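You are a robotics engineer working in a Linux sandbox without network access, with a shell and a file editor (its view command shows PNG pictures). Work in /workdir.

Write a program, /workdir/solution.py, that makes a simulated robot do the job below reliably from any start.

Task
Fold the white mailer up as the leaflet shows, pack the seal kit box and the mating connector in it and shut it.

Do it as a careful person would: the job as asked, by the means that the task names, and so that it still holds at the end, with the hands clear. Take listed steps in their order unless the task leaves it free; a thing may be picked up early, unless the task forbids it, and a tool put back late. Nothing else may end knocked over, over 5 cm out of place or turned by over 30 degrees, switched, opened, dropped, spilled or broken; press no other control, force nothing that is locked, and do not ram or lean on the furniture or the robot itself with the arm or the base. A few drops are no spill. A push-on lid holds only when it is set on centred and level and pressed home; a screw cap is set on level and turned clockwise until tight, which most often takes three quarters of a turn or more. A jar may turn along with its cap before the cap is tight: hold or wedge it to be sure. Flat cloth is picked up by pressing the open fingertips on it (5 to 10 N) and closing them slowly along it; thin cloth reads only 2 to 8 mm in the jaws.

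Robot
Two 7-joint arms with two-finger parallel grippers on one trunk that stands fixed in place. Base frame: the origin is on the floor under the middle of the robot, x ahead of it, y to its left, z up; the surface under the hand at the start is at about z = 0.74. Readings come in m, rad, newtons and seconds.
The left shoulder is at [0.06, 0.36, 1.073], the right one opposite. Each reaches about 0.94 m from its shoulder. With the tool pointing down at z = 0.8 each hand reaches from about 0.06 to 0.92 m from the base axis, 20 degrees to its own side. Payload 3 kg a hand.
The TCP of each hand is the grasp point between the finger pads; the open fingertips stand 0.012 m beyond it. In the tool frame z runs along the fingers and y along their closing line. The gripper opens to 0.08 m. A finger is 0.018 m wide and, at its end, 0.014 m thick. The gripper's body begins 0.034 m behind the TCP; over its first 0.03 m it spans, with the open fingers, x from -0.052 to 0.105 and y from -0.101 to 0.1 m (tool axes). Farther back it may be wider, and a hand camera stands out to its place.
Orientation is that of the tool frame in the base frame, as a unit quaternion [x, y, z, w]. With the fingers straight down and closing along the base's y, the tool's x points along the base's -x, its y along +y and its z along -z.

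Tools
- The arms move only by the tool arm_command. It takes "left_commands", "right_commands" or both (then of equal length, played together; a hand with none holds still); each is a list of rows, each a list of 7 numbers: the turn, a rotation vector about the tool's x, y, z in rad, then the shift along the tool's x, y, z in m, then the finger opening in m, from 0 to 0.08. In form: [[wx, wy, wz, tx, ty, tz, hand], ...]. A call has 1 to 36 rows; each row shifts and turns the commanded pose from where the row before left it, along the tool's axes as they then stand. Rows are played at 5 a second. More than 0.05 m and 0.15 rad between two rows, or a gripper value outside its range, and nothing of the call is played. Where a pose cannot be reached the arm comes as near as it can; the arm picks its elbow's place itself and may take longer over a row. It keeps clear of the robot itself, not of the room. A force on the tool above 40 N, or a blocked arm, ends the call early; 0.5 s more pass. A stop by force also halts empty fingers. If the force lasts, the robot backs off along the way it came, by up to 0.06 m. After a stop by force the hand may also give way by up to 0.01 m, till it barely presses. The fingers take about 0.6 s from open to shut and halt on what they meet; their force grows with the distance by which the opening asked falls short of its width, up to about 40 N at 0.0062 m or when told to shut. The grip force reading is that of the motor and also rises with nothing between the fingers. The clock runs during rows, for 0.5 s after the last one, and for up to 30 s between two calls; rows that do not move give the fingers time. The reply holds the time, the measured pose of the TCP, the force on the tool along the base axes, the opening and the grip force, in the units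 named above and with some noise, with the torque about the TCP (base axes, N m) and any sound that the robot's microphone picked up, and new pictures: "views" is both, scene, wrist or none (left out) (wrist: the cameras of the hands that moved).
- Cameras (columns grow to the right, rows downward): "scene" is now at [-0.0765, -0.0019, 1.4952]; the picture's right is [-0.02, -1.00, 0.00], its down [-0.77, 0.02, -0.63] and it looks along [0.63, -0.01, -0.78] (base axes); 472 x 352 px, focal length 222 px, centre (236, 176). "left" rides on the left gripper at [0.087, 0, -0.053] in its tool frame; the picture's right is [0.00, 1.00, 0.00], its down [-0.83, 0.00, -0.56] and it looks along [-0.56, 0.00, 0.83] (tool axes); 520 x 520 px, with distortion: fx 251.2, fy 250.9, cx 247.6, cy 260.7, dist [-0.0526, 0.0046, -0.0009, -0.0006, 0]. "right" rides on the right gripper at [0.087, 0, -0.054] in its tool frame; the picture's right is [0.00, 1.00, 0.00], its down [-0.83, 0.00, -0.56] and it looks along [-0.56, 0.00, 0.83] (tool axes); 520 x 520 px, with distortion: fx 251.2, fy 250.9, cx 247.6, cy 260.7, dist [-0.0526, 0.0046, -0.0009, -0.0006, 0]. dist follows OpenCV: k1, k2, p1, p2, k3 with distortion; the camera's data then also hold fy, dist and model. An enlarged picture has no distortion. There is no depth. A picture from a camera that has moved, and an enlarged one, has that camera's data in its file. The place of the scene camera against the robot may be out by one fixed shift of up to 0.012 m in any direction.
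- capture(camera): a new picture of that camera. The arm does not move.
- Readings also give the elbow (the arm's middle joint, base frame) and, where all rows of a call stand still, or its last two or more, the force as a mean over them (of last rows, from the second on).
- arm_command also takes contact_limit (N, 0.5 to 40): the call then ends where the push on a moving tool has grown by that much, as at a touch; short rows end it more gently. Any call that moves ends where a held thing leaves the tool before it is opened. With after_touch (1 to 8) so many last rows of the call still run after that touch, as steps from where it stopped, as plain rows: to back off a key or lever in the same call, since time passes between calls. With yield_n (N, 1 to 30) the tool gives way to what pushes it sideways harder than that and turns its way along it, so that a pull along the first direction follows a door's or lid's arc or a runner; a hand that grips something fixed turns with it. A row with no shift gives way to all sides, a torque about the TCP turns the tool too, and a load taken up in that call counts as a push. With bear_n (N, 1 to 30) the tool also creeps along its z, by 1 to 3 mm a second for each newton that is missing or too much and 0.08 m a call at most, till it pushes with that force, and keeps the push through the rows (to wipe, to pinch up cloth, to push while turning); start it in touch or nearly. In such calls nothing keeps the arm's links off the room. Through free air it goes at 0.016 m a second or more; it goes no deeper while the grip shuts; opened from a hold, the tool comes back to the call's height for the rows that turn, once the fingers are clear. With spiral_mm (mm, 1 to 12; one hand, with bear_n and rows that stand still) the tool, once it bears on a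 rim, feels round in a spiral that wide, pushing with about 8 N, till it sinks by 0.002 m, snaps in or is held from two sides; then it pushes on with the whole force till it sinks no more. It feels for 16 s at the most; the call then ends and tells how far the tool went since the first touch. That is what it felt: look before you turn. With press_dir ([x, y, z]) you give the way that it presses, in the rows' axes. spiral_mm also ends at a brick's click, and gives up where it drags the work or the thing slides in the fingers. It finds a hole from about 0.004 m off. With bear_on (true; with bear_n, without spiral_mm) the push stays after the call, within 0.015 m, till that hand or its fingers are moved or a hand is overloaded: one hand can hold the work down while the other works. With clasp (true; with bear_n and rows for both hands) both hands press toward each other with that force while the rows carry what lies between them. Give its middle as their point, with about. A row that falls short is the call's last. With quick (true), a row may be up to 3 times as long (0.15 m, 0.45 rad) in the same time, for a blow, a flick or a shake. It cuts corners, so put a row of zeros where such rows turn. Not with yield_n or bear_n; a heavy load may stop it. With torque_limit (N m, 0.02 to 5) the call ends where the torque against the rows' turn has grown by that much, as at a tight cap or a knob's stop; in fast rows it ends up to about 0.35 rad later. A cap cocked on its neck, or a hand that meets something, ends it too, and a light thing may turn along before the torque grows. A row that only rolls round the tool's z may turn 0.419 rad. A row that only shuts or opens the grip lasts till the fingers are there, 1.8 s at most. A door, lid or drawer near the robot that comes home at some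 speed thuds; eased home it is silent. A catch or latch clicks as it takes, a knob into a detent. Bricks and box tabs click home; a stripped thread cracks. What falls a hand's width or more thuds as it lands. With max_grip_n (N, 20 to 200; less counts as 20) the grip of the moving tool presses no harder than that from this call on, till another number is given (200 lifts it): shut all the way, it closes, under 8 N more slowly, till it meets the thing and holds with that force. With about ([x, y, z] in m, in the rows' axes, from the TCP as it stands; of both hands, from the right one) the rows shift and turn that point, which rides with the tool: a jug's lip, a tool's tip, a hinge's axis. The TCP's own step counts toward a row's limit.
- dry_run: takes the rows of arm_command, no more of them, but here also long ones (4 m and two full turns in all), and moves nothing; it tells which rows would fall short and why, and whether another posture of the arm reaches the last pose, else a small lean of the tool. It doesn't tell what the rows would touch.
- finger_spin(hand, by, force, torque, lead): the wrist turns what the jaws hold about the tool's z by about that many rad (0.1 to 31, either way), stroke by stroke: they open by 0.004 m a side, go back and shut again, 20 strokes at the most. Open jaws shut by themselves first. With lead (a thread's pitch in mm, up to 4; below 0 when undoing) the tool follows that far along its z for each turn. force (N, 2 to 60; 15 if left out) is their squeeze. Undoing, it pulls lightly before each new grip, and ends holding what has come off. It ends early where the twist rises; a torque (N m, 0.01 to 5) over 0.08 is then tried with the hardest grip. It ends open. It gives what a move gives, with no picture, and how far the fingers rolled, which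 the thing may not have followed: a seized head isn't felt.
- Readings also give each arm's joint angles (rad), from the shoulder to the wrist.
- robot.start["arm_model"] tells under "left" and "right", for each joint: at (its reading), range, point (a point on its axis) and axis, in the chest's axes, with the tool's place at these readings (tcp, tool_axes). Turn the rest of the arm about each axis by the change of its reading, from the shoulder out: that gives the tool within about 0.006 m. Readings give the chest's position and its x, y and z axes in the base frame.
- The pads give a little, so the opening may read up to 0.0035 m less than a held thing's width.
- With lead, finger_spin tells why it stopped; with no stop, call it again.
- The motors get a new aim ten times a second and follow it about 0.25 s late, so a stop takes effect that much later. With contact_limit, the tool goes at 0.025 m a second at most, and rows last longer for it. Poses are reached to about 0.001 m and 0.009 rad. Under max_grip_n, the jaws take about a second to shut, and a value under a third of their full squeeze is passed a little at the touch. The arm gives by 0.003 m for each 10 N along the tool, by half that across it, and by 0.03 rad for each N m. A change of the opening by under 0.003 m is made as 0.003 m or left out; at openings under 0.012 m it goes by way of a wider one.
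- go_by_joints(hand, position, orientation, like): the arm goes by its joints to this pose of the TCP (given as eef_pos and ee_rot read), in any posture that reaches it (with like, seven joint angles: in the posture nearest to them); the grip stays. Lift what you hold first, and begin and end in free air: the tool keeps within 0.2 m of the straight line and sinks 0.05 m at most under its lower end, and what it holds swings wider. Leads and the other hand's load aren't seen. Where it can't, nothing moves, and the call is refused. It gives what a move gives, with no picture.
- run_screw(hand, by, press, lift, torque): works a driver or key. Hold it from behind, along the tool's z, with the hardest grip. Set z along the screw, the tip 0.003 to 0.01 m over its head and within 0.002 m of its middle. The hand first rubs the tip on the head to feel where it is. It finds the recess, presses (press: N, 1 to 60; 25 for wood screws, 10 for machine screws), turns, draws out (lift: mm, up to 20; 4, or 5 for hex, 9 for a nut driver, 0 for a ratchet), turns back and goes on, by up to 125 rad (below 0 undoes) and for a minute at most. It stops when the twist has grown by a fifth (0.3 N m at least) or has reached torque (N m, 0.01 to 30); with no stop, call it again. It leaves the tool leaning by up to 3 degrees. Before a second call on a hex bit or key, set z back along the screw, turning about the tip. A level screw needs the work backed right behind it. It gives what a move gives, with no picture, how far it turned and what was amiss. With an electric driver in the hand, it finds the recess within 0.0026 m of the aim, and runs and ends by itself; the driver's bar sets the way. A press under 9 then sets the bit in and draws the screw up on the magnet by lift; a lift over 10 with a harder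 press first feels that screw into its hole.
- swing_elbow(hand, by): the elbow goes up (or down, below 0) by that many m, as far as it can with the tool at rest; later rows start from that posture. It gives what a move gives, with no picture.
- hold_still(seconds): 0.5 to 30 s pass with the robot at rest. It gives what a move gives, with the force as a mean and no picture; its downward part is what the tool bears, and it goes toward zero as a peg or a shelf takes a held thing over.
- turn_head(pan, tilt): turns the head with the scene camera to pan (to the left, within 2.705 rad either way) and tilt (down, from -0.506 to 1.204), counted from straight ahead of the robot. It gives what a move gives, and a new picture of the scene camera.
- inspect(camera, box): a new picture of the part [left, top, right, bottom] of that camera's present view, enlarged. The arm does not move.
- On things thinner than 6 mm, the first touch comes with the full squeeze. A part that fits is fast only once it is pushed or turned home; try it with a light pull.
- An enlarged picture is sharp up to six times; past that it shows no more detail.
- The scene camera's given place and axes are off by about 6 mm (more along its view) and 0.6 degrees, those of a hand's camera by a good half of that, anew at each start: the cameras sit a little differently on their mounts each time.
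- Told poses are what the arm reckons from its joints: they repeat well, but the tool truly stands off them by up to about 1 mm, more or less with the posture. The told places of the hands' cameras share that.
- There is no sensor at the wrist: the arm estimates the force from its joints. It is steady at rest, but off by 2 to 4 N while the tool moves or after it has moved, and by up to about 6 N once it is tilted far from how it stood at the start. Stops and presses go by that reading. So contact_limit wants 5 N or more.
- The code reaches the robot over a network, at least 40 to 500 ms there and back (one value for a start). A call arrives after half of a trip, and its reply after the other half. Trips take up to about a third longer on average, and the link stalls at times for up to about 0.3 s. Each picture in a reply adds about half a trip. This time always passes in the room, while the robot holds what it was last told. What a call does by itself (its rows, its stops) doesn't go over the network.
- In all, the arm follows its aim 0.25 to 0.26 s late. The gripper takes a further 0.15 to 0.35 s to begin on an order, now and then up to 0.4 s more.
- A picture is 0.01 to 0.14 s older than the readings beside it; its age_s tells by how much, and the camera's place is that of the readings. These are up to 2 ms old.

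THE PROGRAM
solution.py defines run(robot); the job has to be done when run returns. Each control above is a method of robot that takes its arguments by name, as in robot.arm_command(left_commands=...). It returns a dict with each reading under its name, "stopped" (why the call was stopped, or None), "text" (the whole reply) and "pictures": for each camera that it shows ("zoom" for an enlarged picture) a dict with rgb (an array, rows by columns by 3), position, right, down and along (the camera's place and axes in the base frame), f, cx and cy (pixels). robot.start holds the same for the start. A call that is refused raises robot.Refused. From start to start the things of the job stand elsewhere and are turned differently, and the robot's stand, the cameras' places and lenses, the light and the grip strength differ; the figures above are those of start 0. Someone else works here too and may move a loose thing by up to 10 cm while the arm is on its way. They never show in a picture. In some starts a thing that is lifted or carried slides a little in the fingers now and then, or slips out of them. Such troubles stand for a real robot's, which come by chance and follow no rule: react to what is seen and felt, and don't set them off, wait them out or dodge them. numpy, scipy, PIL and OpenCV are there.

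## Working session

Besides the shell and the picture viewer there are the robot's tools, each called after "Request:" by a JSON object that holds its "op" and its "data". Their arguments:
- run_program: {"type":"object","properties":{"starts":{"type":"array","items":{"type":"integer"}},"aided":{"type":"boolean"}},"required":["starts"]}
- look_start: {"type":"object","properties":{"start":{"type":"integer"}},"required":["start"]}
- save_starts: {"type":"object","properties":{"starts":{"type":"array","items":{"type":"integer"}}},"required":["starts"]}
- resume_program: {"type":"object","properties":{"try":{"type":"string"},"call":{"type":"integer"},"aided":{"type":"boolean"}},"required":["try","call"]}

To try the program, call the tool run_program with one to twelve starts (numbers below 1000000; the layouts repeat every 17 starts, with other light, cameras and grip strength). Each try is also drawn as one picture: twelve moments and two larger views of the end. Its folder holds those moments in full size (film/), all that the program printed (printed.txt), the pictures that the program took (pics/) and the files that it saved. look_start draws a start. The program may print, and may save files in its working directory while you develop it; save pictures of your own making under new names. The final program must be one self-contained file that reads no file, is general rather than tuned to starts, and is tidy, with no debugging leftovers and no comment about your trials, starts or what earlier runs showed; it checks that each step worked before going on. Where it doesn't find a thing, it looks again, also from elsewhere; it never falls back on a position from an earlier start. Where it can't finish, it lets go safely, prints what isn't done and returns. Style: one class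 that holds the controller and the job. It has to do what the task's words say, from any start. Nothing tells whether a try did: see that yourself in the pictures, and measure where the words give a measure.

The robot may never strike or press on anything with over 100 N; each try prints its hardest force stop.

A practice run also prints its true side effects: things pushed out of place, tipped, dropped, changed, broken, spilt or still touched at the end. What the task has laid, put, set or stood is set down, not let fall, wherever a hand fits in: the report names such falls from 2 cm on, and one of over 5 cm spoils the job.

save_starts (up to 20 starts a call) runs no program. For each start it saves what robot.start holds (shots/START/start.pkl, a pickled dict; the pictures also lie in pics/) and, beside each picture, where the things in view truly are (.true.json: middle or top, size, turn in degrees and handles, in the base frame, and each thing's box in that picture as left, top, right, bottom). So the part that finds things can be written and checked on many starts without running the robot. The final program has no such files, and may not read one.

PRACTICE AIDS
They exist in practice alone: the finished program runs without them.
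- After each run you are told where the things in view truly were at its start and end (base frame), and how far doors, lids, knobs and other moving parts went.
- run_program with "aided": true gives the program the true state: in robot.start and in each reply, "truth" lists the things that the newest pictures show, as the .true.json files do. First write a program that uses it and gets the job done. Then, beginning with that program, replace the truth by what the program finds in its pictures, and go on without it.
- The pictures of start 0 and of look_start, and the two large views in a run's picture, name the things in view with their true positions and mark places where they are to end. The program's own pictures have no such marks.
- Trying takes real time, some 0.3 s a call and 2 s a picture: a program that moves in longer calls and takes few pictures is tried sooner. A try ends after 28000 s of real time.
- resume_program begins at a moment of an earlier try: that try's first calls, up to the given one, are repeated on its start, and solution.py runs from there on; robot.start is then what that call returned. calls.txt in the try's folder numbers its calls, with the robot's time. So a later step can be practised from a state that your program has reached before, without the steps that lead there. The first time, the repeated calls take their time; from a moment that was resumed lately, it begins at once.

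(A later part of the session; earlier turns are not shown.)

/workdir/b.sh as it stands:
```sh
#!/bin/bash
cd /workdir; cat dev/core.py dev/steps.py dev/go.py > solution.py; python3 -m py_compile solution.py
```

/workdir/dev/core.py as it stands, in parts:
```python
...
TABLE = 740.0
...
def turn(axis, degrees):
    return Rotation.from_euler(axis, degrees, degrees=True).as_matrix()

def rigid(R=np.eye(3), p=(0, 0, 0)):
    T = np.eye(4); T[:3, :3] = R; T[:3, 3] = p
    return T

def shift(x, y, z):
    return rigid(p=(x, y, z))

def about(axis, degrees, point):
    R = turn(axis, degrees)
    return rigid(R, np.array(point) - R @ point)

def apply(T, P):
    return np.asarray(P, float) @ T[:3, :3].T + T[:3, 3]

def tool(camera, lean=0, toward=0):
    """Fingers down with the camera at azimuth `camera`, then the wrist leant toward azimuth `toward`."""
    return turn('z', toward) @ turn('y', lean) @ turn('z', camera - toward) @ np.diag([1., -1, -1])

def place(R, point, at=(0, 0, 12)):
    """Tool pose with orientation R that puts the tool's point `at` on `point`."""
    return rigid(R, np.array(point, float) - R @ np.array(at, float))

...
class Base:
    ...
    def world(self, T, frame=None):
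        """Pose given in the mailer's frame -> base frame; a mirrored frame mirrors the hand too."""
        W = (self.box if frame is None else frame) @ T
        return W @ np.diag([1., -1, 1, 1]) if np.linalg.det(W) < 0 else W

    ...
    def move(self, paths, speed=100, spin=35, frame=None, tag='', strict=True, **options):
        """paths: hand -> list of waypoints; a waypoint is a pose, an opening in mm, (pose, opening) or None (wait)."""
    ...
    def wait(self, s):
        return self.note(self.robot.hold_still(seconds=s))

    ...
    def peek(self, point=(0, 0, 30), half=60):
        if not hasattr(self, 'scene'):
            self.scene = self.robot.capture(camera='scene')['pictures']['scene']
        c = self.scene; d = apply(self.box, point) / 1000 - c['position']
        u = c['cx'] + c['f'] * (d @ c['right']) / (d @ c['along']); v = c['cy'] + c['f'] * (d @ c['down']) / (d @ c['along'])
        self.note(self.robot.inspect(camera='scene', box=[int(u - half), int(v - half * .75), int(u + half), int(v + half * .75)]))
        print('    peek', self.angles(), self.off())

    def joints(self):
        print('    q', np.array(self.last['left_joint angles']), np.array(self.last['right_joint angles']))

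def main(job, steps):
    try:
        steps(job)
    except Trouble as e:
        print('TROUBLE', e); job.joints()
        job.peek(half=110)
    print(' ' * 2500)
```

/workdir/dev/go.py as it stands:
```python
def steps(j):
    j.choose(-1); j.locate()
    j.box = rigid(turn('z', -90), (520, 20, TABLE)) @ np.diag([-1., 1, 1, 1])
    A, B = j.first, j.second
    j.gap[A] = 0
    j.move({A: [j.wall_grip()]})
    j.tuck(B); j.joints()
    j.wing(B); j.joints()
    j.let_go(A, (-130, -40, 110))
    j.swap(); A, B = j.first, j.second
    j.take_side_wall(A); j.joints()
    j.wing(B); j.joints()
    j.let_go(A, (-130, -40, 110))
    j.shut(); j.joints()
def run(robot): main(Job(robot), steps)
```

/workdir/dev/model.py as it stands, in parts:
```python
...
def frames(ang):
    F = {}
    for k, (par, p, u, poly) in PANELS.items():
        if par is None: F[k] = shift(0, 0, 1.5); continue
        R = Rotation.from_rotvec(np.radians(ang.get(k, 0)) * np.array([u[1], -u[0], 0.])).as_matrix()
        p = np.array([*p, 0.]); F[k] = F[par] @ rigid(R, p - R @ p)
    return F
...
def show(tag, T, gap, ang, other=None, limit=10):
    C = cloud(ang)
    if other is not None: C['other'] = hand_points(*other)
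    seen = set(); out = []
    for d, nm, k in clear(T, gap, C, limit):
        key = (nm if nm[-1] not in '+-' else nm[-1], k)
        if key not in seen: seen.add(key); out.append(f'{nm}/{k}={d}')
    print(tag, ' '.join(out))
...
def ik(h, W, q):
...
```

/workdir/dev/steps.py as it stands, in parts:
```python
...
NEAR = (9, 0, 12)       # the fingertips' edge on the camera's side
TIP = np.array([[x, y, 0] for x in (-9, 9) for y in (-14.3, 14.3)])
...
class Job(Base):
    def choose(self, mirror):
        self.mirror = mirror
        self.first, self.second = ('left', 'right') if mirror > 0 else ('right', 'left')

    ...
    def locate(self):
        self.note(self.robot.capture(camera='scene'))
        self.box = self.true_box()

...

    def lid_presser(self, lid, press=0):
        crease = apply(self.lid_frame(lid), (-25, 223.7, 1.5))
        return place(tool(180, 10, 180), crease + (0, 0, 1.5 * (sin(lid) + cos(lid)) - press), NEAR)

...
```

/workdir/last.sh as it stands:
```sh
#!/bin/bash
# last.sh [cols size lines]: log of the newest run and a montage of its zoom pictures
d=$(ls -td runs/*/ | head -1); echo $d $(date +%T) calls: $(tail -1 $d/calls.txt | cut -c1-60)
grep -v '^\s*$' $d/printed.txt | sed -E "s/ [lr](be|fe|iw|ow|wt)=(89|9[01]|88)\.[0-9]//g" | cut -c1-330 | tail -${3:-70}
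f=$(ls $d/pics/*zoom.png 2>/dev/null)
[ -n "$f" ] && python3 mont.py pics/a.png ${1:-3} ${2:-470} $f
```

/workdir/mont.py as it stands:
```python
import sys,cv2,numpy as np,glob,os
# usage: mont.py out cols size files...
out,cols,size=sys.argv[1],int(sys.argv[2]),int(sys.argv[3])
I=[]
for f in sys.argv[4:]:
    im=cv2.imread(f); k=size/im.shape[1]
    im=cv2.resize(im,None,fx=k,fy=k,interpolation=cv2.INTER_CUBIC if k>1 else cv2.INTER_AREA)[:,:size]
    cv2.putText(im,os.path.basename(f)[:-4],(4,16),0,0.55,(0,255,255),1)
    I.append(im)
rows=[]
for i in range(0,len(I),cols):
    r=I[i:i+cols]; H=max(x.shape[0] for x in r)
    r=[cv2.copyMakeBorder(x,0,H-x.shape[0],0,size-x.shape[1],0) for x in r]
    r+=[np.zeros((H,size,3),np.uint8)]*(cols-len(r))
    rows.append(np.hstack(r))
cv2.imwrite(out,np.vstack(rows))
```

View /workdir/pics/a.png

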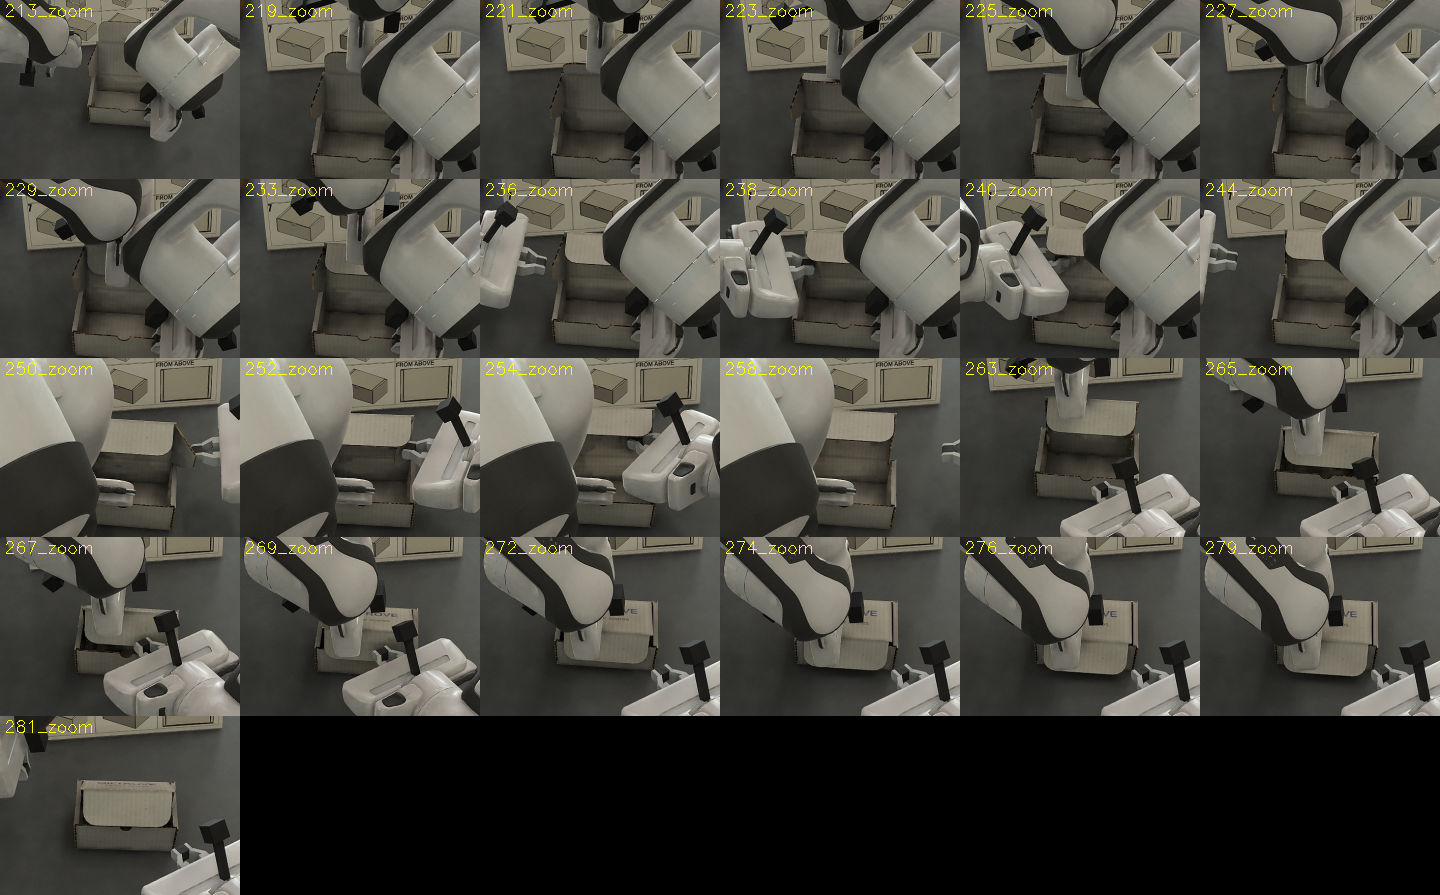

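```bash
cd /workdir && grep -v '^\s*$' runs/041_start12/printed.txt | sed -E "s/ [lr](be|fe|iw|ow|wt)=(89|9[01]|88)\.[0-9]//g" | cut -c1-260 | tail -42
```

```text
    peek bw=89.5 fw=88.7 llw=74.3 tf=102.4 off(-1,0,0) z=2 tilt=1
    q [-0.3   0.46  0.94  2.03 -0.48  0.88 -0.67] [ 0.55  0.41  0.16  2.35  1.28  0.26 -2.12]
[578] wing l: e=[ 1.2 -0.7 -0.2] F=[-1  2  0] g=0.0 | fw=88.8 llw=74.3 off(-1,0,0) z=2 tilt=1
    peek fw=88.8 llw=74.3 off(-1,0,0) z=2 tilt=1
[581] wing l: e=[ 0.9 -0.9  0.1] F=[ 1  2 -1] g=0.0 | fw=89.1 llw=124.4 tf=102.4 off(-1,1,1) z=2 tilt=1
    peek fw=89.2 llw=124.4 tf=102.4 off(-1,1,0) z=2 tilt=1
[582] wing l: e=[ 1.  -0.3  0.3] F=[0 2 0] g=0.0 | fw=88.5 llw=164.7 lid=-4.4 tf=102.4 off(-1,1,1)
    peek fw=88.5 llw=164.7 lid=-4.4 tf=102.4 off(-1,1,1)
[606] free l: e=[ 0.9 -0.5  0.3] F=[-1 -1 -1] g=0.0 | bw=89.0 fw=88.6 llw=97.3 off(-1,0,0) z=2 tilt=1
    peek bw=89.0 fw=88.6 llw=97.3 off(-1,0,0) z=2 tilt=1
    q [-0.8   0.59  0.79  2.35  1.31  1.    0.43] [ 0.55  0.41  0.16  2.35  1.28  0.26 -2.12]
[619] take l: e=[-0.3  0.3  0.5] F=[0 1 2] g=9.6 | bw=89.2 fw=89.1 llw=97.2 tf=102.3 off(-0,0,-1)
    q [ 1.45  0.68 -0.73  2.6   0.1  -0.39  0.82] [ 0.43 -0.14  0.02  2.74  0.93  0.48 -1.94]
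[628] wing r: e=[-0.2  0.1 -0.3] F=[0 2 0] g=0.0 | fw=89.4 llw=97.2 rlw=49.6 off(0,-1,-1) z=2 tilt=1
    peek fw=89.4 llw=97.2 rlw=49.8 off(0,-1,-1) z=2 tilt=1
[630] wing r: e=[ 1.1 -0.2 -0.2] F=[4 2 0] g=0.0 | fw=89.4 llw=97.2 rlw=118.1 tf=102.3 off(-1,1,0) z=4 tilt=2
    peek fw=89.4 llw=97.2 rlw=118.1 tf=102.3 off(-1,1,0) z=4 tilt=2
[632] wing r: e=[ 0.2 -1.  -0.3] F=[2 0 0] g=0.0 | fw=89.4 llw=97.2 lid=-4.5 rlw=161.5 tf=102.2 off(-2,2,1) z=2 tilt=1
    peek fw=89.4 llw=97.2 lid=-4.7 rlw=161.8 tf=102.2 off(-2,2,1) z=2 tilt=1
[656] free r: e=[0.1 0.3 0.1] F=[-1  1  0] g=0.0 | bw=89.3 fw=89.4 llw=97.1 rlw=97.0 off(-1,1,0)
    peek bw=89.3 fw=89.4 llw=97.1 rlw=97.0 off(-1,1,0)
    q [ 1.45  0.68 -0.73  2.6   0.1  -0.39  0.82] [ 0.17  0.43 -0.1   2.33  1.66  1.35  0.39]
[670] press l: e=[-0.8  1.7  2.2] F=[-1  0  8] g=0.0 | bw=89.3 fw=89.4 llw=97.1 rlw=97.0 tf=102.2 off(-0,1,0)
[672] lid l: e=[-0.4  1.1  2.3] F=[2 2 6] g=0.0 | bw=91.2 fw=89.4 llw=97.1 lid=13.2 rlw=97.0 tf=102.2 off(-0,1,0)
    peek bw=91.2 fw=89.4 llw=97.1 lwt=87.7 lid=13.2 rlw=97.0 tf=102.2 off(-0,1,0)
[674] lid l: e=[-0.6  0.7  1.1] F=[0 1 6] g=0.0 | fw=89.4 llw=97.1 lwt=87.7 lid=45.6 rlw=97.0 tf=102.0 off(-1,5,-1)
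    peek fw=89.4 llw=97.1 lwt=87.7 lid=45.7 rlw=97.0 tf=102.0 off(-1,5,-1)
[677] tuck in r: e=[-0.1 -0.3  1.3] F=[0 0 0] g=0.0 | fw=89.4 llw=97.1 lwt=87.7 lid=46.1 rlw=96.9 tf=104.3 off(-1,6,1)
    peek fw=89.4 llw=97.1 lwt=87.7 lid=46.2 rlw=96.9 tf=104.3 off(-1,6,1)
[679] enter l: e=[-1.2  1.4  0.1] F=[0 2 4] g=0.0 r: e=[-1.1 -0.7  1.5] F=[-1  1  1] g=0.0 | fw=89.2 llw=97.1 lwt=87.7 lid=65.2 rlw=96.9 tf=94.0 off(-2,10,1)
    peek fw=89.3 llw=97.1 lwt=87.7 lid=64.9 rlw=96.9 tf=94.0 off(-2,10,1)
[683] home 78 l: e=[-1.   1.2  0.7] F=[-1  1  5] g=0.0 | fw=89.8 llw=97.1 lwt=87.7 lid=74.8 rlw=96.9 tf=85.6 off(-2,10,1)
    peek fw=89.8 llw=97.1 lwt=87.7 lid=74.8 rlw=96.9 tf=85.6 off(-2,10,1)
[684] home 86 l: e=[-0.9  1.1  1.5] F=[1 1 5] g=0.0 | fw=90.8 llw=97.1 lwt=87.7 lid=82.3 rlw=96.9 tf=74.1 off(-2,11,1)
    peek bw=91.2 fw=90.8 llw=97.1 lid=82.3 rlw=96.9 tf=74.1 off(-2,11,1)
[686] home 90 l: e=[-0.9  1.4  3.2] F=[ 0  2 10] g=0.0 | bw=91.2 fw=91.2 llw=97.1 lid=85.2 rlw=96.9 tf=62.0 off(-2,11,1)
    peek bw=91.2 fw=91.2 llw=97.1 lid=85.2 rlw=96.9 tf=61.8 off(-2,11,1)
[688] home 92 l: e=[-0.9  1.3  5. ] F=[-1 -2 17] g=0.0 | bw=91.2 fw=91.2 llw=97.1 lid=86.0 rlw=96.9 tf=54.2 off(-2,11,1)
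    peek bw=91.2 fw=91.2 llw=97.1 lid=86.0 rlw=96.9 tf=54.1 off(-2,11,1)
[692] free l: e=[0.1 1.6 0. ] F=[1 1 1] g=0.0 | fw=90.9 llw=97.1 rlw=96.9 tf=81.8 off(-4,2,4)
    peek fw=90.9 llw=97.1 lwt=87.7 rlw=96.9 tf=81.8 off(-4,2,4)
    q [-0.27 -0.08  0.65  2.59  0.39  0.59 -1.52] [-1.07  1.32  1.06  2.89  2.78  1.18 -1.25]
```

```bash
cd /workdir && python3 - <<'E'
s=open('dev/steps.py').read()
i=s.index("    def lid_presser(")
s=s[:i]+'''    def lid_presser(self, lid, press=0, gap=0, back=0):
        """Fingertips on the crease between lid and flap; with a gap they straddle it."""
        crease = apply(about('x', 90.5, (0, 54, 1.5)) @ about('x', lid, (0, 119, 1.5)), (-25, 223.7, 1.5))
        depth = gap / (np.tan(np.radians(min(lid, 89))) + np.tan(np.radians(max(72 - lid, 0))))
        behind = depth * np.tan(np.radians(min(lid, 89))) - gap / 2
        return place(tool(180, 10, 180), crease + (0, behind + back, 2 - depth - press), NEAR), gap

    def tuck_pusher(self, y, z):
        R = tool(125, 78, -55)
        return place(R, (22, y - (TIP @ R.T)[:, 1].max(), z))

    def shut(self):
        A, B = self.first, self.second
        start = self.lid_presser(0)[0]
        self.move({A: [(shift(-80, 0, 60) @ start, 0), shift(0, 0, 12) @ start], B: [(shift(60, -40, 30) @ self.tuck_pusher(-90, 95), 0), self.tuck_pusher(-75, 95)]}, 150, 40)
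        self.move({A: [self.lid_presser(0, 3), None]}, 20, tag='press')
        self.move({A: [self.lid_presser(a, np.interp(a, (10, 30), (3, 0))) for a in (5, 10, 15, 20, 28, 36, 44)]}, 40, tag='lid'); self.peek((0, 0, 90), 50)
        self.move({A: [self.lid_presser(44, 0, 18), None, None, self.lid_presser(48, 0, 18), self.lid_presser(52, 0, 18)]}, 30, tag='straddle'); self.peek((0, 0, 90), 50)
        self.move({B: [self.tuck_pusher(-40, 95), None]}, 30, tag='tuck in'); self.peek((0, 0, 90), 50)
        self.move({A: [self.lid_presser(a, 0, 18) for a in (56, 60, 64)], B: [self.tuck_pusher(y, z) for y, z in ((-41.5, 92), (-43, 89), (-45, 86))]}, 30, tag='enter'); self.peek((0, 0, 90), 50)
        self.move({B: [self.tuck_pusher(-70, 90), shift(60, -40, 30) @ self.tuck_pusher(-90, 99)]}, 100)
        self.move({A: [self.lid_presser(a, 0, 18) for a in (70, 76, 82)]}, 30, tag='down'); self.peek((0, 0, 70), 50)
        for press in (-4, -1, 2, 5):
            self.move({A: [self.lid_presser(89.5, press, 0, 22), None, None]}, 30, tag='home %d' % press, strict=False); self.peek((0, 0, 70), 50)
        self.wait(10)
        top = self.lid_presser(89.5, 0, 0, 22)[0]
        for z in (5, 15, 60):
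            self.move({A: [shift(0, 0, z) @ top]}, 30, tag='free'); self.peek((0, 0, 70), 50)
        self.move({A: [shift(-150, 0, 100) @ top]}, 100, tag='free'); self.wait(20); self.peek((0, 0, 70), 50)
'''
open('dev/steps.py','w').write(s)
open('dev/go.py','w').write('''def steps(j):
    j.choose(1); j.locate()
    j.box = rigid(turn('z', -90), (520, 20, TABLE))
    j.shut(); j.joints()
def run(robot): main(Job(robot), steps)
''')
E
./b.sh
```

```text
(no output)
```

Request:
{"op": "resume_program", "data": {"try": "041_start12", "call": 207, "aided": true}}

```text
start 12: the program ran to its end; ended at 732 s after 33 calls; force stops 0; side effects: none; picture: runs/042_start12/film.png
truly, at the start (base frame, m): white mailer middle [0.43, -0.058, 0.741], turned -157.0 degrees; seal kit box middle [0.468, 0.414, 0.749], turned -141.0 degrees; white mailer inside top [0.432, -0.062, 0.743], turned -157.0 degrees; mating connector middle [0.389, -0.343, 0.75], turned 89.0 degrees; white mailer left lid wing middle [0.591, -0.176, 0.741], turned to 0.0 degrees (shut 90.0, open 0.0); white mailer tuck flap middle [0.53, -0.29, 0.741], turned to -0.0 degrees (shut 90.0, open 0.0); white mailer lid middle [0.498, -0.216, 0.741], turned to -0.0 degrees (shut 90.0, open 0.0); white mailer left front ear middle [0.497, 0.063, 0.741], turned to -0.0 degrees (shut 90.0, open 0.0); white mailer left back ear middle [0.564, -0.094, 0.741], turned to 0.0 degrees (shut 90.0, open 0.0); white mailer left inner wall middle [0.607, 0.018, 0.741], turned to 0.0 degrees (shut 90.0, open 0.0); white mailer back wall middle [0.465, -0.138, 0.741], turned to -0.0 degrees (shut 90.0, open 0.0); white mailer left wall top middle [0.575, 0.004, 0.741], turned to 0.0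 degrees (shut 90.0, open 0.0); white mailer right lid wing middle [0.406, -0.256, 0.741], turned to 0.0 degrees (shut 90.0, open 0.0); white mailer left outer wall middle [0.542, -0.011, 0.741], turned to -0.0 degrees (shut 90.0, open 0.0); white mailer front wall middle [0.396, 0.021, 0.741], turned to 0.0 degrees (shut 90.0, open 0.0); white mailer right back ear middle [0.364, -0.18, 0.741], turned to 0.0 degrees (shut 90.0, open 0.0)
truly, at the end (base frame, m): white mailer middle [0.544, 0.022, 0.741], turned -89.0 degrees; seal kit box middle [0.468, 0.414, 0.749], turned -141.0 degrees; white mailer inside top [0.548, 0.022, 0.743], turned -89.0 degrees; white mailer tuck flap middle [0.487, 0.02, 0.851], turned to 67.1 degrees (shut 90.0, open 0.0); white mailer left lid wing middle [0.539, 0.096, 0.817], turned to 97.1 degrees (shut 90.0, open 0.0); white mailer left wall top middle [0.542, 0.107, 0.807], turned to 87.6 degrees (shut 90.0, open 0.0); white mailer left front ear middle [0.513, 0.106, 0.772], turned to 89.5 degrees (shut 90.0, open 0.0); white mailer left outer wall middle [0.542, 0.11, 0.774], turned to 89.6 degrees (shut 90.0, open 0.0); white mailer right front ear middle [0.517, -0.064, 0.772], turned to 89.5 degrees (shut 90.0, open 0.0); white mailer left inner wall middle [0.543, 0.103, 0.775], turned to 91.7 degrees (shut 90.0, open 0.0); white mailer front wall middle [0.491, 0.021, 0.774], turned to 90.8 degrees (shut 90.0, open 0.0); white mailer right lid wing middle [0.542, -0.052, 0.817], turned to 96.9 degrees (shut 90.0, open 0.0); white mailer right wall top middle [0.546, -0.063, 0.807], turned to 88.1 degrees (shut 90.0, open 0.0); white mailer lid middle [0.554, 0.022, 0.836], turned to 54.0 degrees (shut 90.0, open 0.0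); white mailer right inner wall middle [0.546, -0.06, 0.775], turned to 91.3 degrees (shut 90.0, open 0.0); white mailer right outer wall middle [0.546, -0.067, 0.774], turned to 89.6 degrees (shut 90.0, open 0.0)
truly, parts that move: white mailer left lid wing turns from 90 (shut) to 0 (open) degrees: 0 at the start, 0 to 164.7 on the way, 97.1 at the end; white mailer tuck flap turns from 90 (shut) to 0 (open) degrees: -0 at the start, -0 to 168.9 on the way, 67.1 at the end; white mailer lid turns from 90 (shut) to 0 (open) degrees: -0 at the start, -4.7 to 86.9 on the way, 54 at the end; white mailer left front ear turns from 90 (shut) to 0 (open) degrees: -0 at the start, -0 to 90 on the way, 89.5 at the end; white mailer left back ear turns from 90 (shut) to 0 (open) degrees: 0 at the start, 0 to 90 on the way, 89.5 at the end; white mailer left inner wall turns from 90 (shut) to 0 (open) degrees: 0 at the start, 0 to 91.7 on the way, 91.7 at the end; white mailer back wall turns from 90 (shut) to 0 (open) degrees: -0 at the start, -0 to 91.2 on the way, 91.2 at the end; white mailer left wall top turns from 90 (shut) to 0 (open) degrees: 0 at the start, 0 to 89.6 on the way, 87.6 at the end
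```

```bash
cd /workdir && ./last.sh 4 400 60
```

```text
runs/042_start12/ 19:40:59 calls: 240 731.6 s inspect
[670] press l: e=[-0.6  1.7  2.3] F=[ 1 -1  6] g=0.0 | bw=89.3 fw=89.4 llw=97.1 lwt=87.7 tf=102.2 off(-1,1,0)
[673] lid l: e=[0.2 1.3 2.2] F=[1 0 8] g=0.0 | bw=91.2 fw=89.4 llw=97.1 lwt=87.7 lid=40.3 tf=102.2 off(0,4,0)
    peek bw=91.2 fw=89.4 llw=97.1 lwt=87.7 lid=40.4 rlw=97.0 tf=102.2 off(0,4,0)
[676] straddle l: e=[-0.2  1.8  1.9] F=[1 2 5] g=18.1 | bw=91.2 fw=89.5 llw=97.1 lwt=87.7 lid=56.7 rlw=96.9 tf=101.7 off(0,29,-1)
    peek bw=91.2 fw=89.5 llw=97.1 lwt=87.7 lid=56.7 rlw=96.9 tf=101.7 off(0,29,-1)
[679] tuck in r: e=[-0.2 -0.5  0. ] F=[0 2 0] g=0.0 | bw=91.2 fw=89.4 llw=97.1 lwt=87.7 lid=56.8 rlw=96.9 tf=101.5 off(-0,29,-1)
    peek bw=91.2 fw=89.4 llw=97.1 lwt=87.7 lid=56.8 tf=101.5 off(-0,29,-1)
[681] enter l: e=[-1.   1.4  0.7] F=[1 0 3] g=18.0 r: e=[-0.7  0.5  0.4] F=[0 2 1] g=0.0 | bw=90.7 fw=89.2 llw=97.1 lwt=87.6 lid=68.0 tf=91.2 off(-1,28,-1)
    peek bw=90.8 fw=89.3 llw=97.1 lwt=87.6 lid=67.7 tf=91.2 off(-1,29,-1)
[685] down l: e=[-0.5  1.6  1.9] F=[-1  2  5] g=18.1 | bw=91.2 fw=90.5 llw=97.1 lwt=87.6 lid=81.3 tf=76.0 off(-0,28,-1) z=0 tilt=1
    peek bw=91.2 fw=90.5 llw=97.1 lwt=87.6 lid=81.3 rlw=96.9 tf=76.0 off(-0,28,-1) z=0 tilt=1
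[687] home -4 l: e=[0. 2. 3.] F=[0 0 7] g=0.0 | bw=91.2 fw=91.2 llw=97.1 lwt=87.6 lid=84.6 rlw=96.9 tf=66.4 off(0,31,-1) z=0 tilt=1
    peek bw=91.2 fw=91.2 llw=97.1 lwt=87.6 lid=84.6 rlw=96.9 tf=66.3 off(0,31,-1) z=0 tilt=1
[689] home -1 l: e=[0.2 2.6 3.9] F=[1 1 9] g=0.0 | bw=91.2 fw=91.2 llw=97.1 lwt=87.6 lid=85.4 rlw=96.9 tf=60.0 off(0,31,-1)
    peek bw=91.2 fw=91.2 llw=97.1 lwt=87.6 lid=85.5 rlw=96.9 tf=59.8 off(0,31,-1)
[690] home 2 l: e=[0.2 2.7 5.6] F=[ 0 -1 13] g=0.0 | bw=91.2 fw=91.2 llw=97.1 lwt=87.6 lid=85.9 rlw=96.9 tf=54.6 off(0,31,-1)
    peek bw=91.2 fw=91.2 llw=97.1 lwt=87.6 lid=85.9 rlw=96.9 tf=54.5 off(0,31,-1)
[692] home 5 l: e=[0.3 2.6 7.7] F=[-3 -2 18] g=0.0 | bw=91.2 fw=91.2 llw=97.1 lwt=87.6 lid=86.4 rlw=96.9 tf=48.5 off(0,31,-1)
    peek bw=91.2 fw=91.2 llw=97.1 lwt=87.6 lid=86.4 rlw=96.9 tf=48.3 off(0,31,-1)
[704] free l: e=[0.  1.3 1.3] F=[-1  2  3] g=0.0 | bw=91.2 fw=91.2 llw=97.1 lwt=87.6 lid=85.4 rlw=96.9 tf=60.0 off(0,31,-1) z=0 tilt=1
    peek bw=91.2 fw=91.2 llw=97.1 lwt=87.6 lid=85.3 rlw=96.9 tf=60.3 off(0,31,-1) z=0 tilt=1
[706] free l: e=[0.2 1.5 0.8] F=[2 1 1] g=0.0 | bw=91.2 fw=90.9 llw=97.1 lwt=87.6 lid=80.1 rlw=96.9 tf=66.7 off(-0,29,-1)
    peek bw=91.2 fw=90.9 llw=97.1 lwt=87.6 lid=80.1 rlw=96.9 tf=66.7 off(-0,29,-1)
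[708] free l: e=[-0.1  1.3  0.5] F=[1 1 1] g=0.0 | bw=91.2 fw=90.8 llw=97.1 lwt=87.6 lid=54.0 rlw=96.9 tf=67.1 off(-2,24,1)
    peek bw=91.2 fw=90.8 llw=97.1 lwt=87.6 lid=54.0 rlw=96.9 tf=67.1 off(-2,24,1)
[711] free l: e=[-0.2  1.   0.9] F=[ 1 -1  2] g=0.0 | fw=90.8 llw=97.1 lwt=87.6 lid=54.0 rlw=96.9 tf=67.1 off(-2,24,1)
    peek fw=90.8 llw=97.1 lwt=87.6 lid=54.0 rlw=96.9 tf=67.1 off(-2,24,1)
    q [-0.33 -0.02  0.69  2.54  0.33  0.58 -1.49] [-1.05  1.28  1.07  2.89  2.8   1.19 -1.22]
```

View /workdir/pics/a.png

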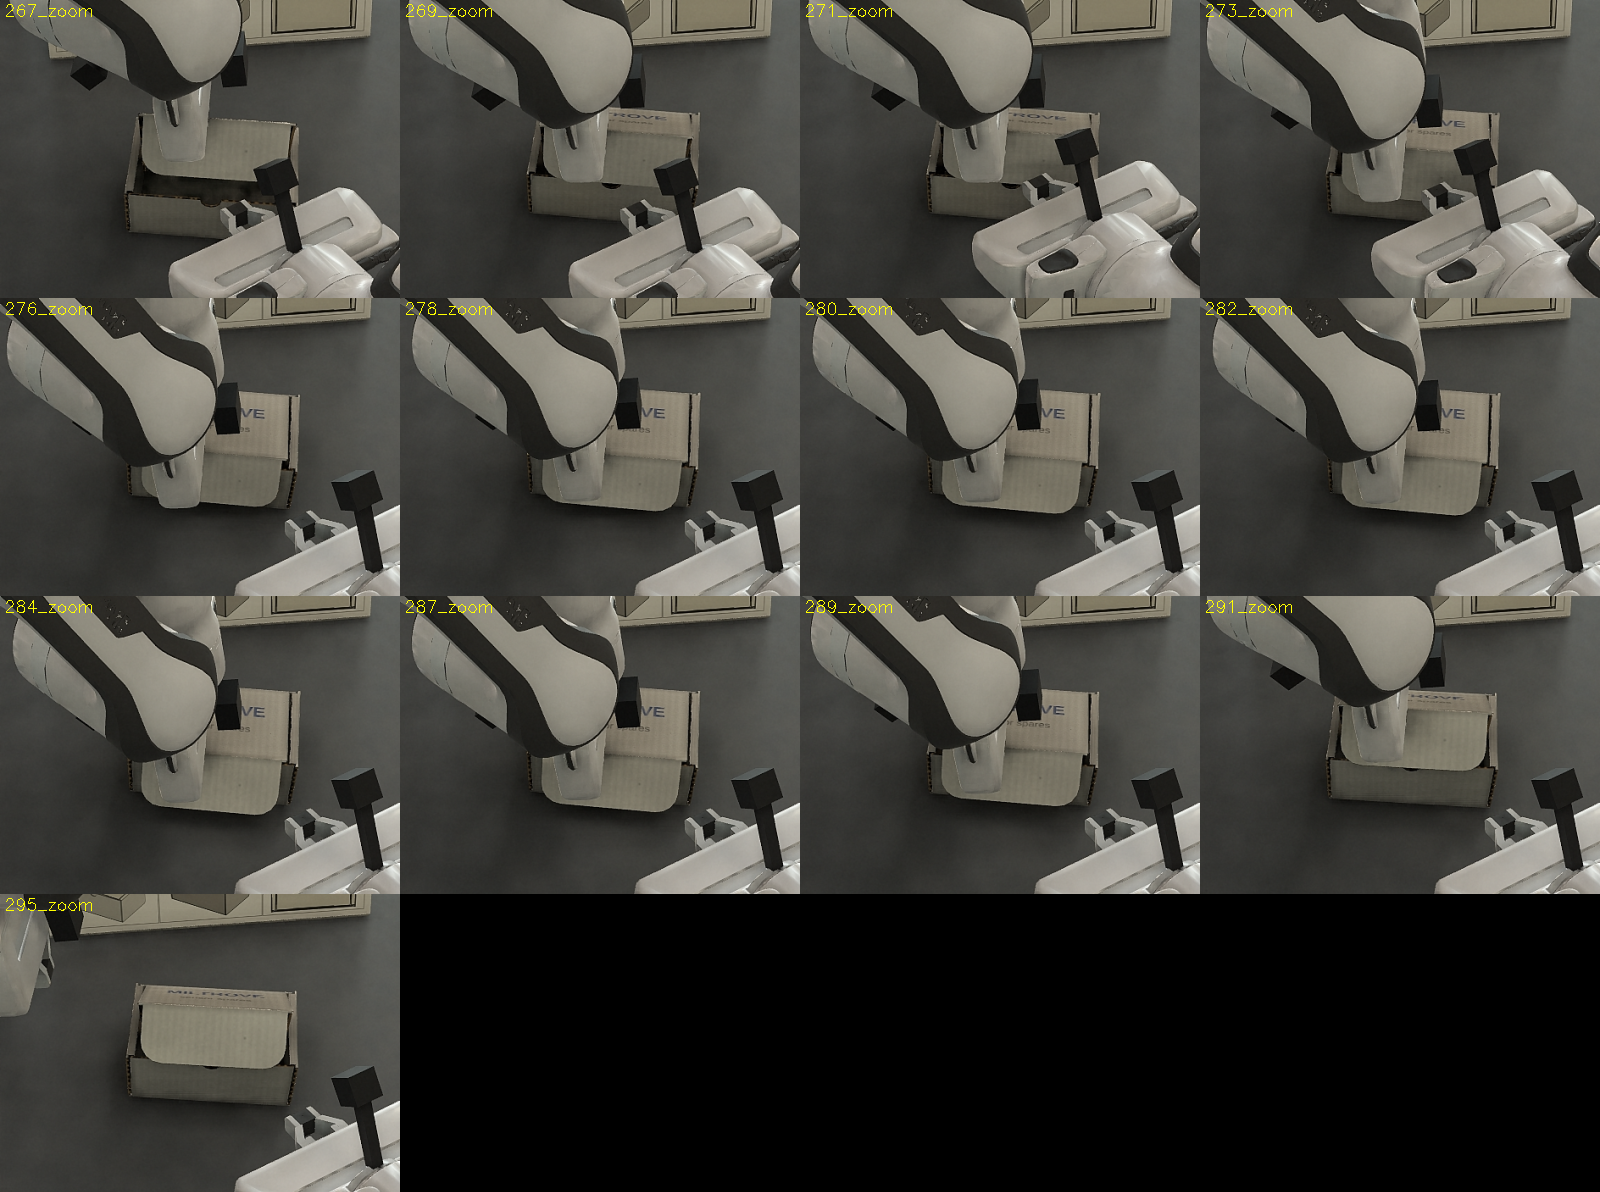

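```bash
cd /workdir && python3 - <<'E'
s=open('dev/steps.py').read()
i=s.index("    def lid_presser(")
s=s[:i]+'''    def lid_presser(self, lid, press=0, back=0):
        """Shut fingertips on the crease between lid and flap."""
        crease = apply(about('x', np.interp(lid, (0, 15), (89, 91)), (0, 54, 1.5)) @ about('x', lid, (0, 119, 1.5)), (0, 223.7, 1.5))
        tilt = np.interp(lid, (10, 45, 64, 88), (0, 22, 22, 0))
        return place(turn('x', -tilt) @ tool(180, 10, 180), crease + (0, back, 2 - press), (9, 4, 12))

    def tuck_pusher(self, y, z):
        """Level fingers whose leading corner is at (0, y, z)."""
        return place(tool(128, 80, -52), (0, y, z), (-9, -14.3, 12))

    def shut(self):
        A, B = self.first, self.second
        start = self.lid_presser(0)
        self.move({A: [(shift(-80, 0, 60) @ start, 0), shift(0, 0, 12) @ start], B: [(shift(60, -40, 30) @ self.tuck_pusher(-90, 86), 0), self.tuck_pusher(-75, 86)]}, 150, 40)
        self.move({A: [self.lid_presser(0, 3.5), None]}, 20, tag='press')
        self.move({A: [self.lid_presser(a, np.interp(a, (10, 30), (3.5, 2))) for a in (5, 10, 15, 20, 28, 36, 44, 51)]}, 40, tag='lid'); self.peek((0, 0, 90), 50)
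        for y in (-48, -43, -38):
            self.move({B: [self.tuck_pusher(y, 86), None]}, 30, tag='tuck in'); self.peek((0, 0, 90), 50)
        for a, y, z in ((55, -39, 82), (59, -41, 78), (64, -44, 75)):
            self.move({A: [self.lid_presser(a, 2)], B: [self.tuck_pusher(y, z)]}, 30, tag='enter'); self.peek((0, 0, 90), 50)
        self.move({B: [self.tuck_pusher(-70, 80), shift(60, -40, 30) @ self.tuck_pusher(-90, 99)]}, 100)
        self.move({A: [self.lid_presser(a, 2) for a in (70, 76, 82)]}, 30, tag='down'); self.peek((0, 0, 70), 50)
        for press in (-2, 1, 4, 7):
            self.move({A: [self.lid_presser(89, press), None, None]}, 30, tag='home %d' % press, strict=False); self.peek((0, 0, 70), 50)
        self.wait(10)
        top = self.lid_presser(89)
        for z in (5, 60):
            self.move({A: [shift(0, 0, z) @ top]}, 30, tag='free'); self.peek((0, 0, 70), 50)
        self.move({A: [shift(-150, 0, 100) @ top]}, 100, tag='free'); self.wait(20); self.peek((0, 0, 70), 50)
'''
open('dev/steps.py','w').write(s)
E
cat > t.py <<'E'
import sys; sys.path.insert(0,'dev')
from model import *
exec(open('dev/steps.py').read())
j=Job.__new__(Job)
box=dict(fw=89,bw=91,**{s+k:90 for s in 'lr' for k in('fe','be','ow','wt','iw')})
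for l,t,y,z in ((0,102,-75,86),(28,102,-75,86),(44,102,-75,86),(51,102,-75,86),(51,108,-48,86),(51,120,-38,86),(55,119,-39,82),(59,117,-41,78),(64,114,-44,75)):
    a=dict(box,lid=l,tf=t,llw=92,rlw=92)
    show(('A',l),j.lid_presser(l),0,a,limit=6); show(('   B',t),j.tuck_pusher(y,z),0,a,other=(j.lid_presser(l),0),limit=25)
    F=frames(a); print('        tip',apply(F['tf'],(0,281.3,0))[1:])
print(apply(j.tuck_pusher(-40,86),np.c_[TIP[:,:2],np.full(4,12)]), apply(j.lid_presser(51),np.c_[TIP[:,:2],np.full(4,12)]))
E
python3 t.py
```

```text
('A', 0) tip-/lid=0.5 tip-/tf=0.6 tip+/lid=1.3 tip+/tf=1.4
('   B', 102) body/row=17.1 body/rwt=18.0 body/fw=18.6 tip+/fw=18.7 body/rfe=20.4 body/riw=21.2 tip-/fw=21.4
        tip [ -5.09 158.22]
('A', 28) tip+/lid=0.5 tip+/tf=0.6 tip-/lid=3.3 tip-/tf=3.4
('   B', 102) body/row=17.1 body/rwt=18.0 body/fw=18.6 tip+/fw=18.7 tip+/tf=19.9 body/rfe=20.4 body/riw=21.2 tip-/fw=21.4 cam/other=23.1
        tip [-41.37 120.27]
('A', 44) tip+/lid=0.4 tip+/tf=0.5 tip-/lid=3.6 tip-/tf=3.6
('   B', 102) tip+/tf=2.5 tip-/tf=11.2 cam/other=17.0 body/row=17.1 body/rwt=18.0 body/fw=18.6 tip+/fw=18.7 body/rfe=20.4 body/riw=21.2 tip-/fw=21.4 body/tf=22.6
        tip [-52.54  92.22]
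('A', 51) tip+/lid=0.4 tip+/tf=0.5 tip-/lid=3.6 tip-/tf=3.7
('   B', 102) tip+/tf=4.1 cam/other=7.5 tip-/tf=11.7 body/row=17.1 body/rwt=18.0 body/fw=18.6 tip+/fw=18.7 body/rfe=20.4 body/riw=21.2 tip-/fw=21.4 body/tf=21.7
        tip [-54.89  79.18]
('A', 51) tip+/lid=0.4 tip+/tf=0.5 tip-/lid=3.6 tip-/tf=3.7
('   B', 108) tip+/tf=-7.2 tip-/tf=-3.9 body/tf=3.7 cam/other=6.1 body/rlw=6.6 body/lid=9.5 body/riw=15.1 body/row=15.1 body/rwt=15.1 body/fw=15.7 body/rfe=18.5 tip+/lid=19.2 tip-/fw=19.6 blk/fw=19.9 tip+/fw=21.5 tip-/lid=24.6 blk/tf=24.7
        tip [-49.34  76.82]
('A', 51) tip+/lid=0.4 tip+/tf=0.5 tip-/lid=3.6 tip-/tf=3.7
('   B', 120) tip+/tf=-5.4 tip-/tf=-4.5 body/rlw=-1.0 body/tf=0.2 body/lid=4.0 cam/other=5.6 blk/fw=10.0 tip+/lid=12.9 body/riw=15.1 body/row=15.1 body/rwt=15.1 body/fw=15.7 tip-/lid=18.4 body/rfe=19.1 root+/rlw=19.4 mid-/fw=21.5 mid+/fw=24.1 blk/rwt=24.2
        tip [-37.66  73.91]
('A', 55) tip+/lid=0.4 tip+/tf=0.5 tip-/lid=3.6 tip-/tf=3.7
('   B', 119) mid+/tf=-6.2 tip-/tf=-5.5 body/tf=-1.9 body/rlw=-0.5 body/lid=1.3 cam/other=5.6 blk/fw=10.5 body/riw=11.1 body/row=11.1 body/rwt=11.1 tip+/lid=11.2 body/fw=11.7 body/rfe=15.1 tip-/lid=16.3 mid-/fw=17.6 root+/rlw=19.6 mid+/fw=20.0 blk/rwt=24.8 tip-/other=24.9
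        tip [-38.95  67.66]
('A', 59) tip+/lid=0.4 tip+/tf=0.5 tip-/lid=3.6 tip-/tf=3.7
('   B', 117) mid+/tf=-6.5 tip-/tf=-5.8 body/tf=-3.0 body/rlw=-1.2 body/lid=-0.8 cam/other=4.9 body/riw=7.1 body/row=7.1 body/rwt=7.1 body/fw=7.7 tip+/lid=10.2 body/rfe=10.9 blk/fw=11.9 tip-/fw=13.3 tip-/lid=14.8 mid+/fw=15.6 root+/rlw=20.4 tip-/other=22.4 tip+/other=22.7
        tip [-40.82  61.32]
('A', 64) tip+/lid=0.4 tip+/tf=0.5 tip-/lid=3.6 tip-/tf=3.7
('   B', 114) mid+/tf=-6.7 tip-/tf=-6.0 body/lid=-4.0 body/tf=-3.5 body/rlw=-1.3 body/riw=4.1 body/row=4.1 body/rwt=4.1 body/fw=4.7 cam/other=5.2 body/rfe=7.8 tip+/lid=7.8 tip-/fw=9.7 tip-/lid=11.2 mid+/fw=12.1 blk/fw=14.5 tip-/other=17.2 tip+/other=17.5 body/other=21.5 root+/rlw=21.9 brk/other=24.9
        tip [-43.03  53.15]
[[  0.   -40.    86.  ]
 [ 22.54 -22.39  86.  ]
 [ -1.92 -37.54 103.73]
 [ 20.61 -19.93 103.73]] [[ 17.73 -45.44 142.7 ]
 [ 17.73 -18.92 131.99]
 [ -0.   -46.61 139.81]
 [  0.   -20.09 129.09]]
```

```bash
cd /workdir && sed -i 's/(0, y, z), (-9, -14.3, 12))/(12, y, z), (-9, 14.3, 12))/; s/(0, 223.7, 1.5))$/(-2, 223.7, 1.5))/; s/tool(128, 80, -52)/tool(130, 82, -50)/' dev/steps.py && python3 t.py | grep -v "'A'" | cut -c1-150; ./b.sh
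```

```text
('   B', 102) body/row=18.4 body/rwt=19.6 body/fw=20.4 body/rfe=21.8 body/riw=23.8
        tip [ -5.09 158.22]
('   B', 102) body/row=18.4 body/rwt=19.6 body/fw=20.4 body/rfe=21.8 body/riw=23.8
        tip [-41.37 120.27]
('   B', 102) body/row=18.4 body/rwt=19.6 tip+/tf=20.2 body/fw=20.4 body/rfe=21.8 body/riw=23.8
        tip [-52.54  92.22]
('   B', 102) cam/other=16.5 body/row=18.4 body/rwt=19.6 tip+/tf=19.7 body/fw=20.4 body/rfe=21.8 body/riw=23.8
        tip [-54.89  79.18]
('   B', 108) tip+/tf=0.4 cam/other=4.4 tip-/tf=9.3 body/tf=9.4 body/rlw=11.5 body/riw=13.4 body/row=13.4 body/rwt=13.4 body/fw=14.0 body/lid=15.3 bod
        tip [-49.34  76.82]
('   B', 120) tip+/tf=0.7 cam/other=2.6 body/rlw=4.1 body/tf=6.8 body/lid=9.6 tip-/tf=9.7 body/riw=13.4 body/row=13.4 body/rwt=13.4 body/fw=14.0 body/
        tip [-37.66  73.91]
('   B', 119) tip+/tf=-0.2 cam/other=0.4 body/rlw=4.6 body/tf=4.8 body/lid=6.7 tip-/tf=8.7 body/riw=9.4 body/row=9.4 body/rwt=9.4 body/fw=10.0 body/rf
        tip [-38.95  67.66]
('   B', 117) tip+/tf=-0.6 cam/other=-0.5 body/tf=3.7 body/lid=4.3 body/rlw=5.2 body/riw=5.4 body/row=5.4 body/rwt=5.4 body/fw=6.0 tip-/tf=7.8 body/rf
        tip [-40.82  61.32]
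('   B', 114) tip+/tf=-0.5 body/lid=-0.3 cam/other=0.2 body/riw=2.4 body/row=2.4 body/rwt=2.4 body/fw=3.0 body/tf=3.0 body/rlw=5.0 body/rfe=5.7 tip-/f
        tip [-43.03  53.15]
[[ -9.91 -58.38  86.  ]
 [ 12.   -40.    86.  ]
 [-11.52 -56.46 103.82]
 [ 10.39 -38.08 103.82]] [[ 15.73 -45.44 142.7 ]
 [ 15.73 -18.92 131.99]
 [ -2.   -46.61 139.81]
 [ -2.   -20.09 129.09]]
```

```bash
cd /workdir && python3 - <<'E'
s=open('dev/steps.py').read()
s=s.replace("place(tool(130, 82, -50), (12, y, z), (-9, 14.3, 12))","place(tool(-68, 72, -68), (2, y, z), (9, -14.3, 12))")
s=s.replace("(-2, 223.7, 1.5))","(0, 223.7, 1.5))")
s=s.replace("((55, -39, 82), (59, -41, 78), (64, -44, 75))","((55, -41, 78), (59, -43, 75), (64, -46, 72))").replace("for y in (-48, -43, -38)","for y in (-50, -45, -40)").replace("(y, 86), None]","(y, 82), None]").replace("self.tuck_pusher(-75, 86)","self.tuck_pusher(-75, 82)")
open('dev/steps.py','w').write(s)
E
sed -i 's/(51,108,-48,86),(51,120,-38,86),(55,119,-39,82),(59,117,-41,78),(64,114,-44,75)/(51,108,-50,82),(51,120,-40,82),(55,119,-41,78),(59,117,-43,75),(64,114,-46,72)/' t.py
cat >> t.py <<'E'
j.box=rigid(turn('z',-90),(520,20,TABLE))
print(ik('right',j.world(j.tuck_pusher(-40,82)),[0.17,0.43,-0.1,2.33,1.66,1.35,0.39]))
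E
python3 t.py | grep -v "'A'" | cut -c1-150; ./b.sh
```

```text
('   B', 102) cam/table=10.4
        tip [ -5.09 158.22]
('   B', 102) cam/table=10.4
        tip [-41.37 120.27]
('   B', 102) cam/table=10.4 tip-/tf=18.2 tip+/tf=23.3
        tip [-52.54  92.22]
('   B', 102) cam/table=10.4 tip-/tf=19.8 tip+/tf=24.9
        tip [-54.89  79.18]
('   B', 108) tip-/tf=1.5 tip+/tf=6.0 cam/table=6.4 tip+/fw=14.5 tip-/fw=14.5 body/row=20.1 body/rwt=21.1 body/fw=21.3 body/tf=22.0 body/rfe=23.0 body
        tip [-49.34  76.82]
('   B', 120) tip-/tf=-0.2 tip+/tf=5.0 cam/table=6.4 tip+/fw=15.1 body/tf=15.6 body/lid=16.2 tip-/fw=16.8 body/row=17.7 body/rwt=17.9 body/fw=18.4 bod
        tip [-37.66  73.91]
('   B', 119) tip-/tf=-1.7 cam/table=2.4 tip+/tf=3.3 tip+/fw=11.0 body/lid=12.6 tip-/fw=12.7 body/tf=13.2 body/row=13.7 body/rwt=14.1 body/fw=14.5 bod
        tip [-38.95  67.66]
('   B', 117) tip-/tf=-1.9 cam/table=-0.6 tip+/tf=3.2 tip+/fw=7.7 tip-/fw=9.2 body/lid=10.1 body/row=11.1 body/tf=11.8 body/rwt=11.9 body/fw=12.1 body
        tip [-40.82  61.32]
('   B', 114) cam/table=-3.6 tip-/tf=-2.0 tip+/tf=2.9 tip+/fw=4.5 tip-/fw=5.5 body/lid=9.2 body/row=9.6 body/fw=10.9 body/rwt=10.9 body/tf=11.1 body/r
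        tip [-43.03  53.15]
[[ -0.08 -34.84 103.12]
 [-26.6  -45.56 103.12]
 [  2.   -40.    86.  ]
 [-24.52 -50.71  86.  ]] [[ 17.73 -45.44 142.7 ]
 [ 17.73 -18.92 131.99]
 [ -0.   -46.61 139.81]
 [  0.   -20.09 129.09]]
(array([ 2.44,  1.73, -1.15,  2.19,  2.86,  0.28, -0.98]), 0.13772565947628942, array([[  60.  , -360.  , 1073.  ],
       [  60.  , -360.  , 1073.  ],
       [-177.86, -157.89, 1023.55],
       [-124.99, -103.81,  990.52],
       [ 222.49,   34.02,  870.26],
       [ 222.49,   34.02,  870.26],
       [ 359.45,   13.18,  873.17]]))
```

```bash
cd /workdir && cat > t2.py <<'E'
import sys; sys.path.insert(0,'dev')
from model import *
exec(open('dev/steps.py').read())
j=Job.__new__(Job)
j.box=rigid(turn('z',-90),(520,20,TABLE))
q0=[0.17,0.43,-0.1,2.33,1.66,1.35,0.39]
for az in (-45,-55,-65):
  for lean in (55,62,70):
    q=q0
    for t in np.linspace(0,1,8):
        W=j.world(place(tool(az,lean*t,az),(2+100*(1-t),-40,82+80*(1-t)),(9,-14.3,12)))
        q,e,p=ik('right',W,q if t else [0.096,0.038,0.087,2.182,0,0.922,0.185])
    print(az,lean,q,round(e,3),p[3],p[5])
E
python3 t2.py
```

```text
-45 55 [ 0.48  0.62  0.28  2.55  0.11 -0.58 -0.24] 0.467 [ 255.45 -208.85 1286.58] [ 298.79 -137.81  902.81]
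-45 62 [ 0.44  0.67  0.28  2.59 -0.14 -0.58 -0.13] 0.708 [ 296.77 -247.54 1267.82] [ 268.76 -137.44  891.92]
-45 70 [-0.59  1.73  1.15  2.59 -0.09 -0.58 -1.65] 0.822 [ 356.9  -468.05  990.32] [247.2  -96.61 925.49]
-55 55 [ 1.44  0.74 -0.6   2.52  0.13 -0.58  0.43] 0.4 [ 125.05  -94.18 1251.24] [ 315.5  -140.61  910.98]
-55 62 [ 1.85  1.14 -1.    2.56 -0.03 -0.58  1.05] 0.592 [  58.83  -51.6  1180.45] [ 311.21 -158.56  899.25]
-55 70 [ 2.13  1.73 -1.16  2.55  0.07 -0.58  1.69] 0.607 [-39.66 -59.93 991.25] [ 332.87 -163.78  923.16]
-65 55 [-0.46  0.97  1.16  2.4  -2.59  1.01  2.08] 0.0 [ 343.82 -415.86 1224.6 ] [ 370.85 -102.12  990.  ]
-65 62 [-0.5   1.09  1.17  2.45 -2.78  1.16  2.08] 0.0 [ 355.19 -435.55 1190.53] [ 353.31 -110.3   970.5 ]
-65 70 [-0.49  1.13  1.13  2.48 -2.86  1.29  2.08] 0.114 [ 360.71 -437.08 1174.45] [ 336.01 -115.4   950.59]
```

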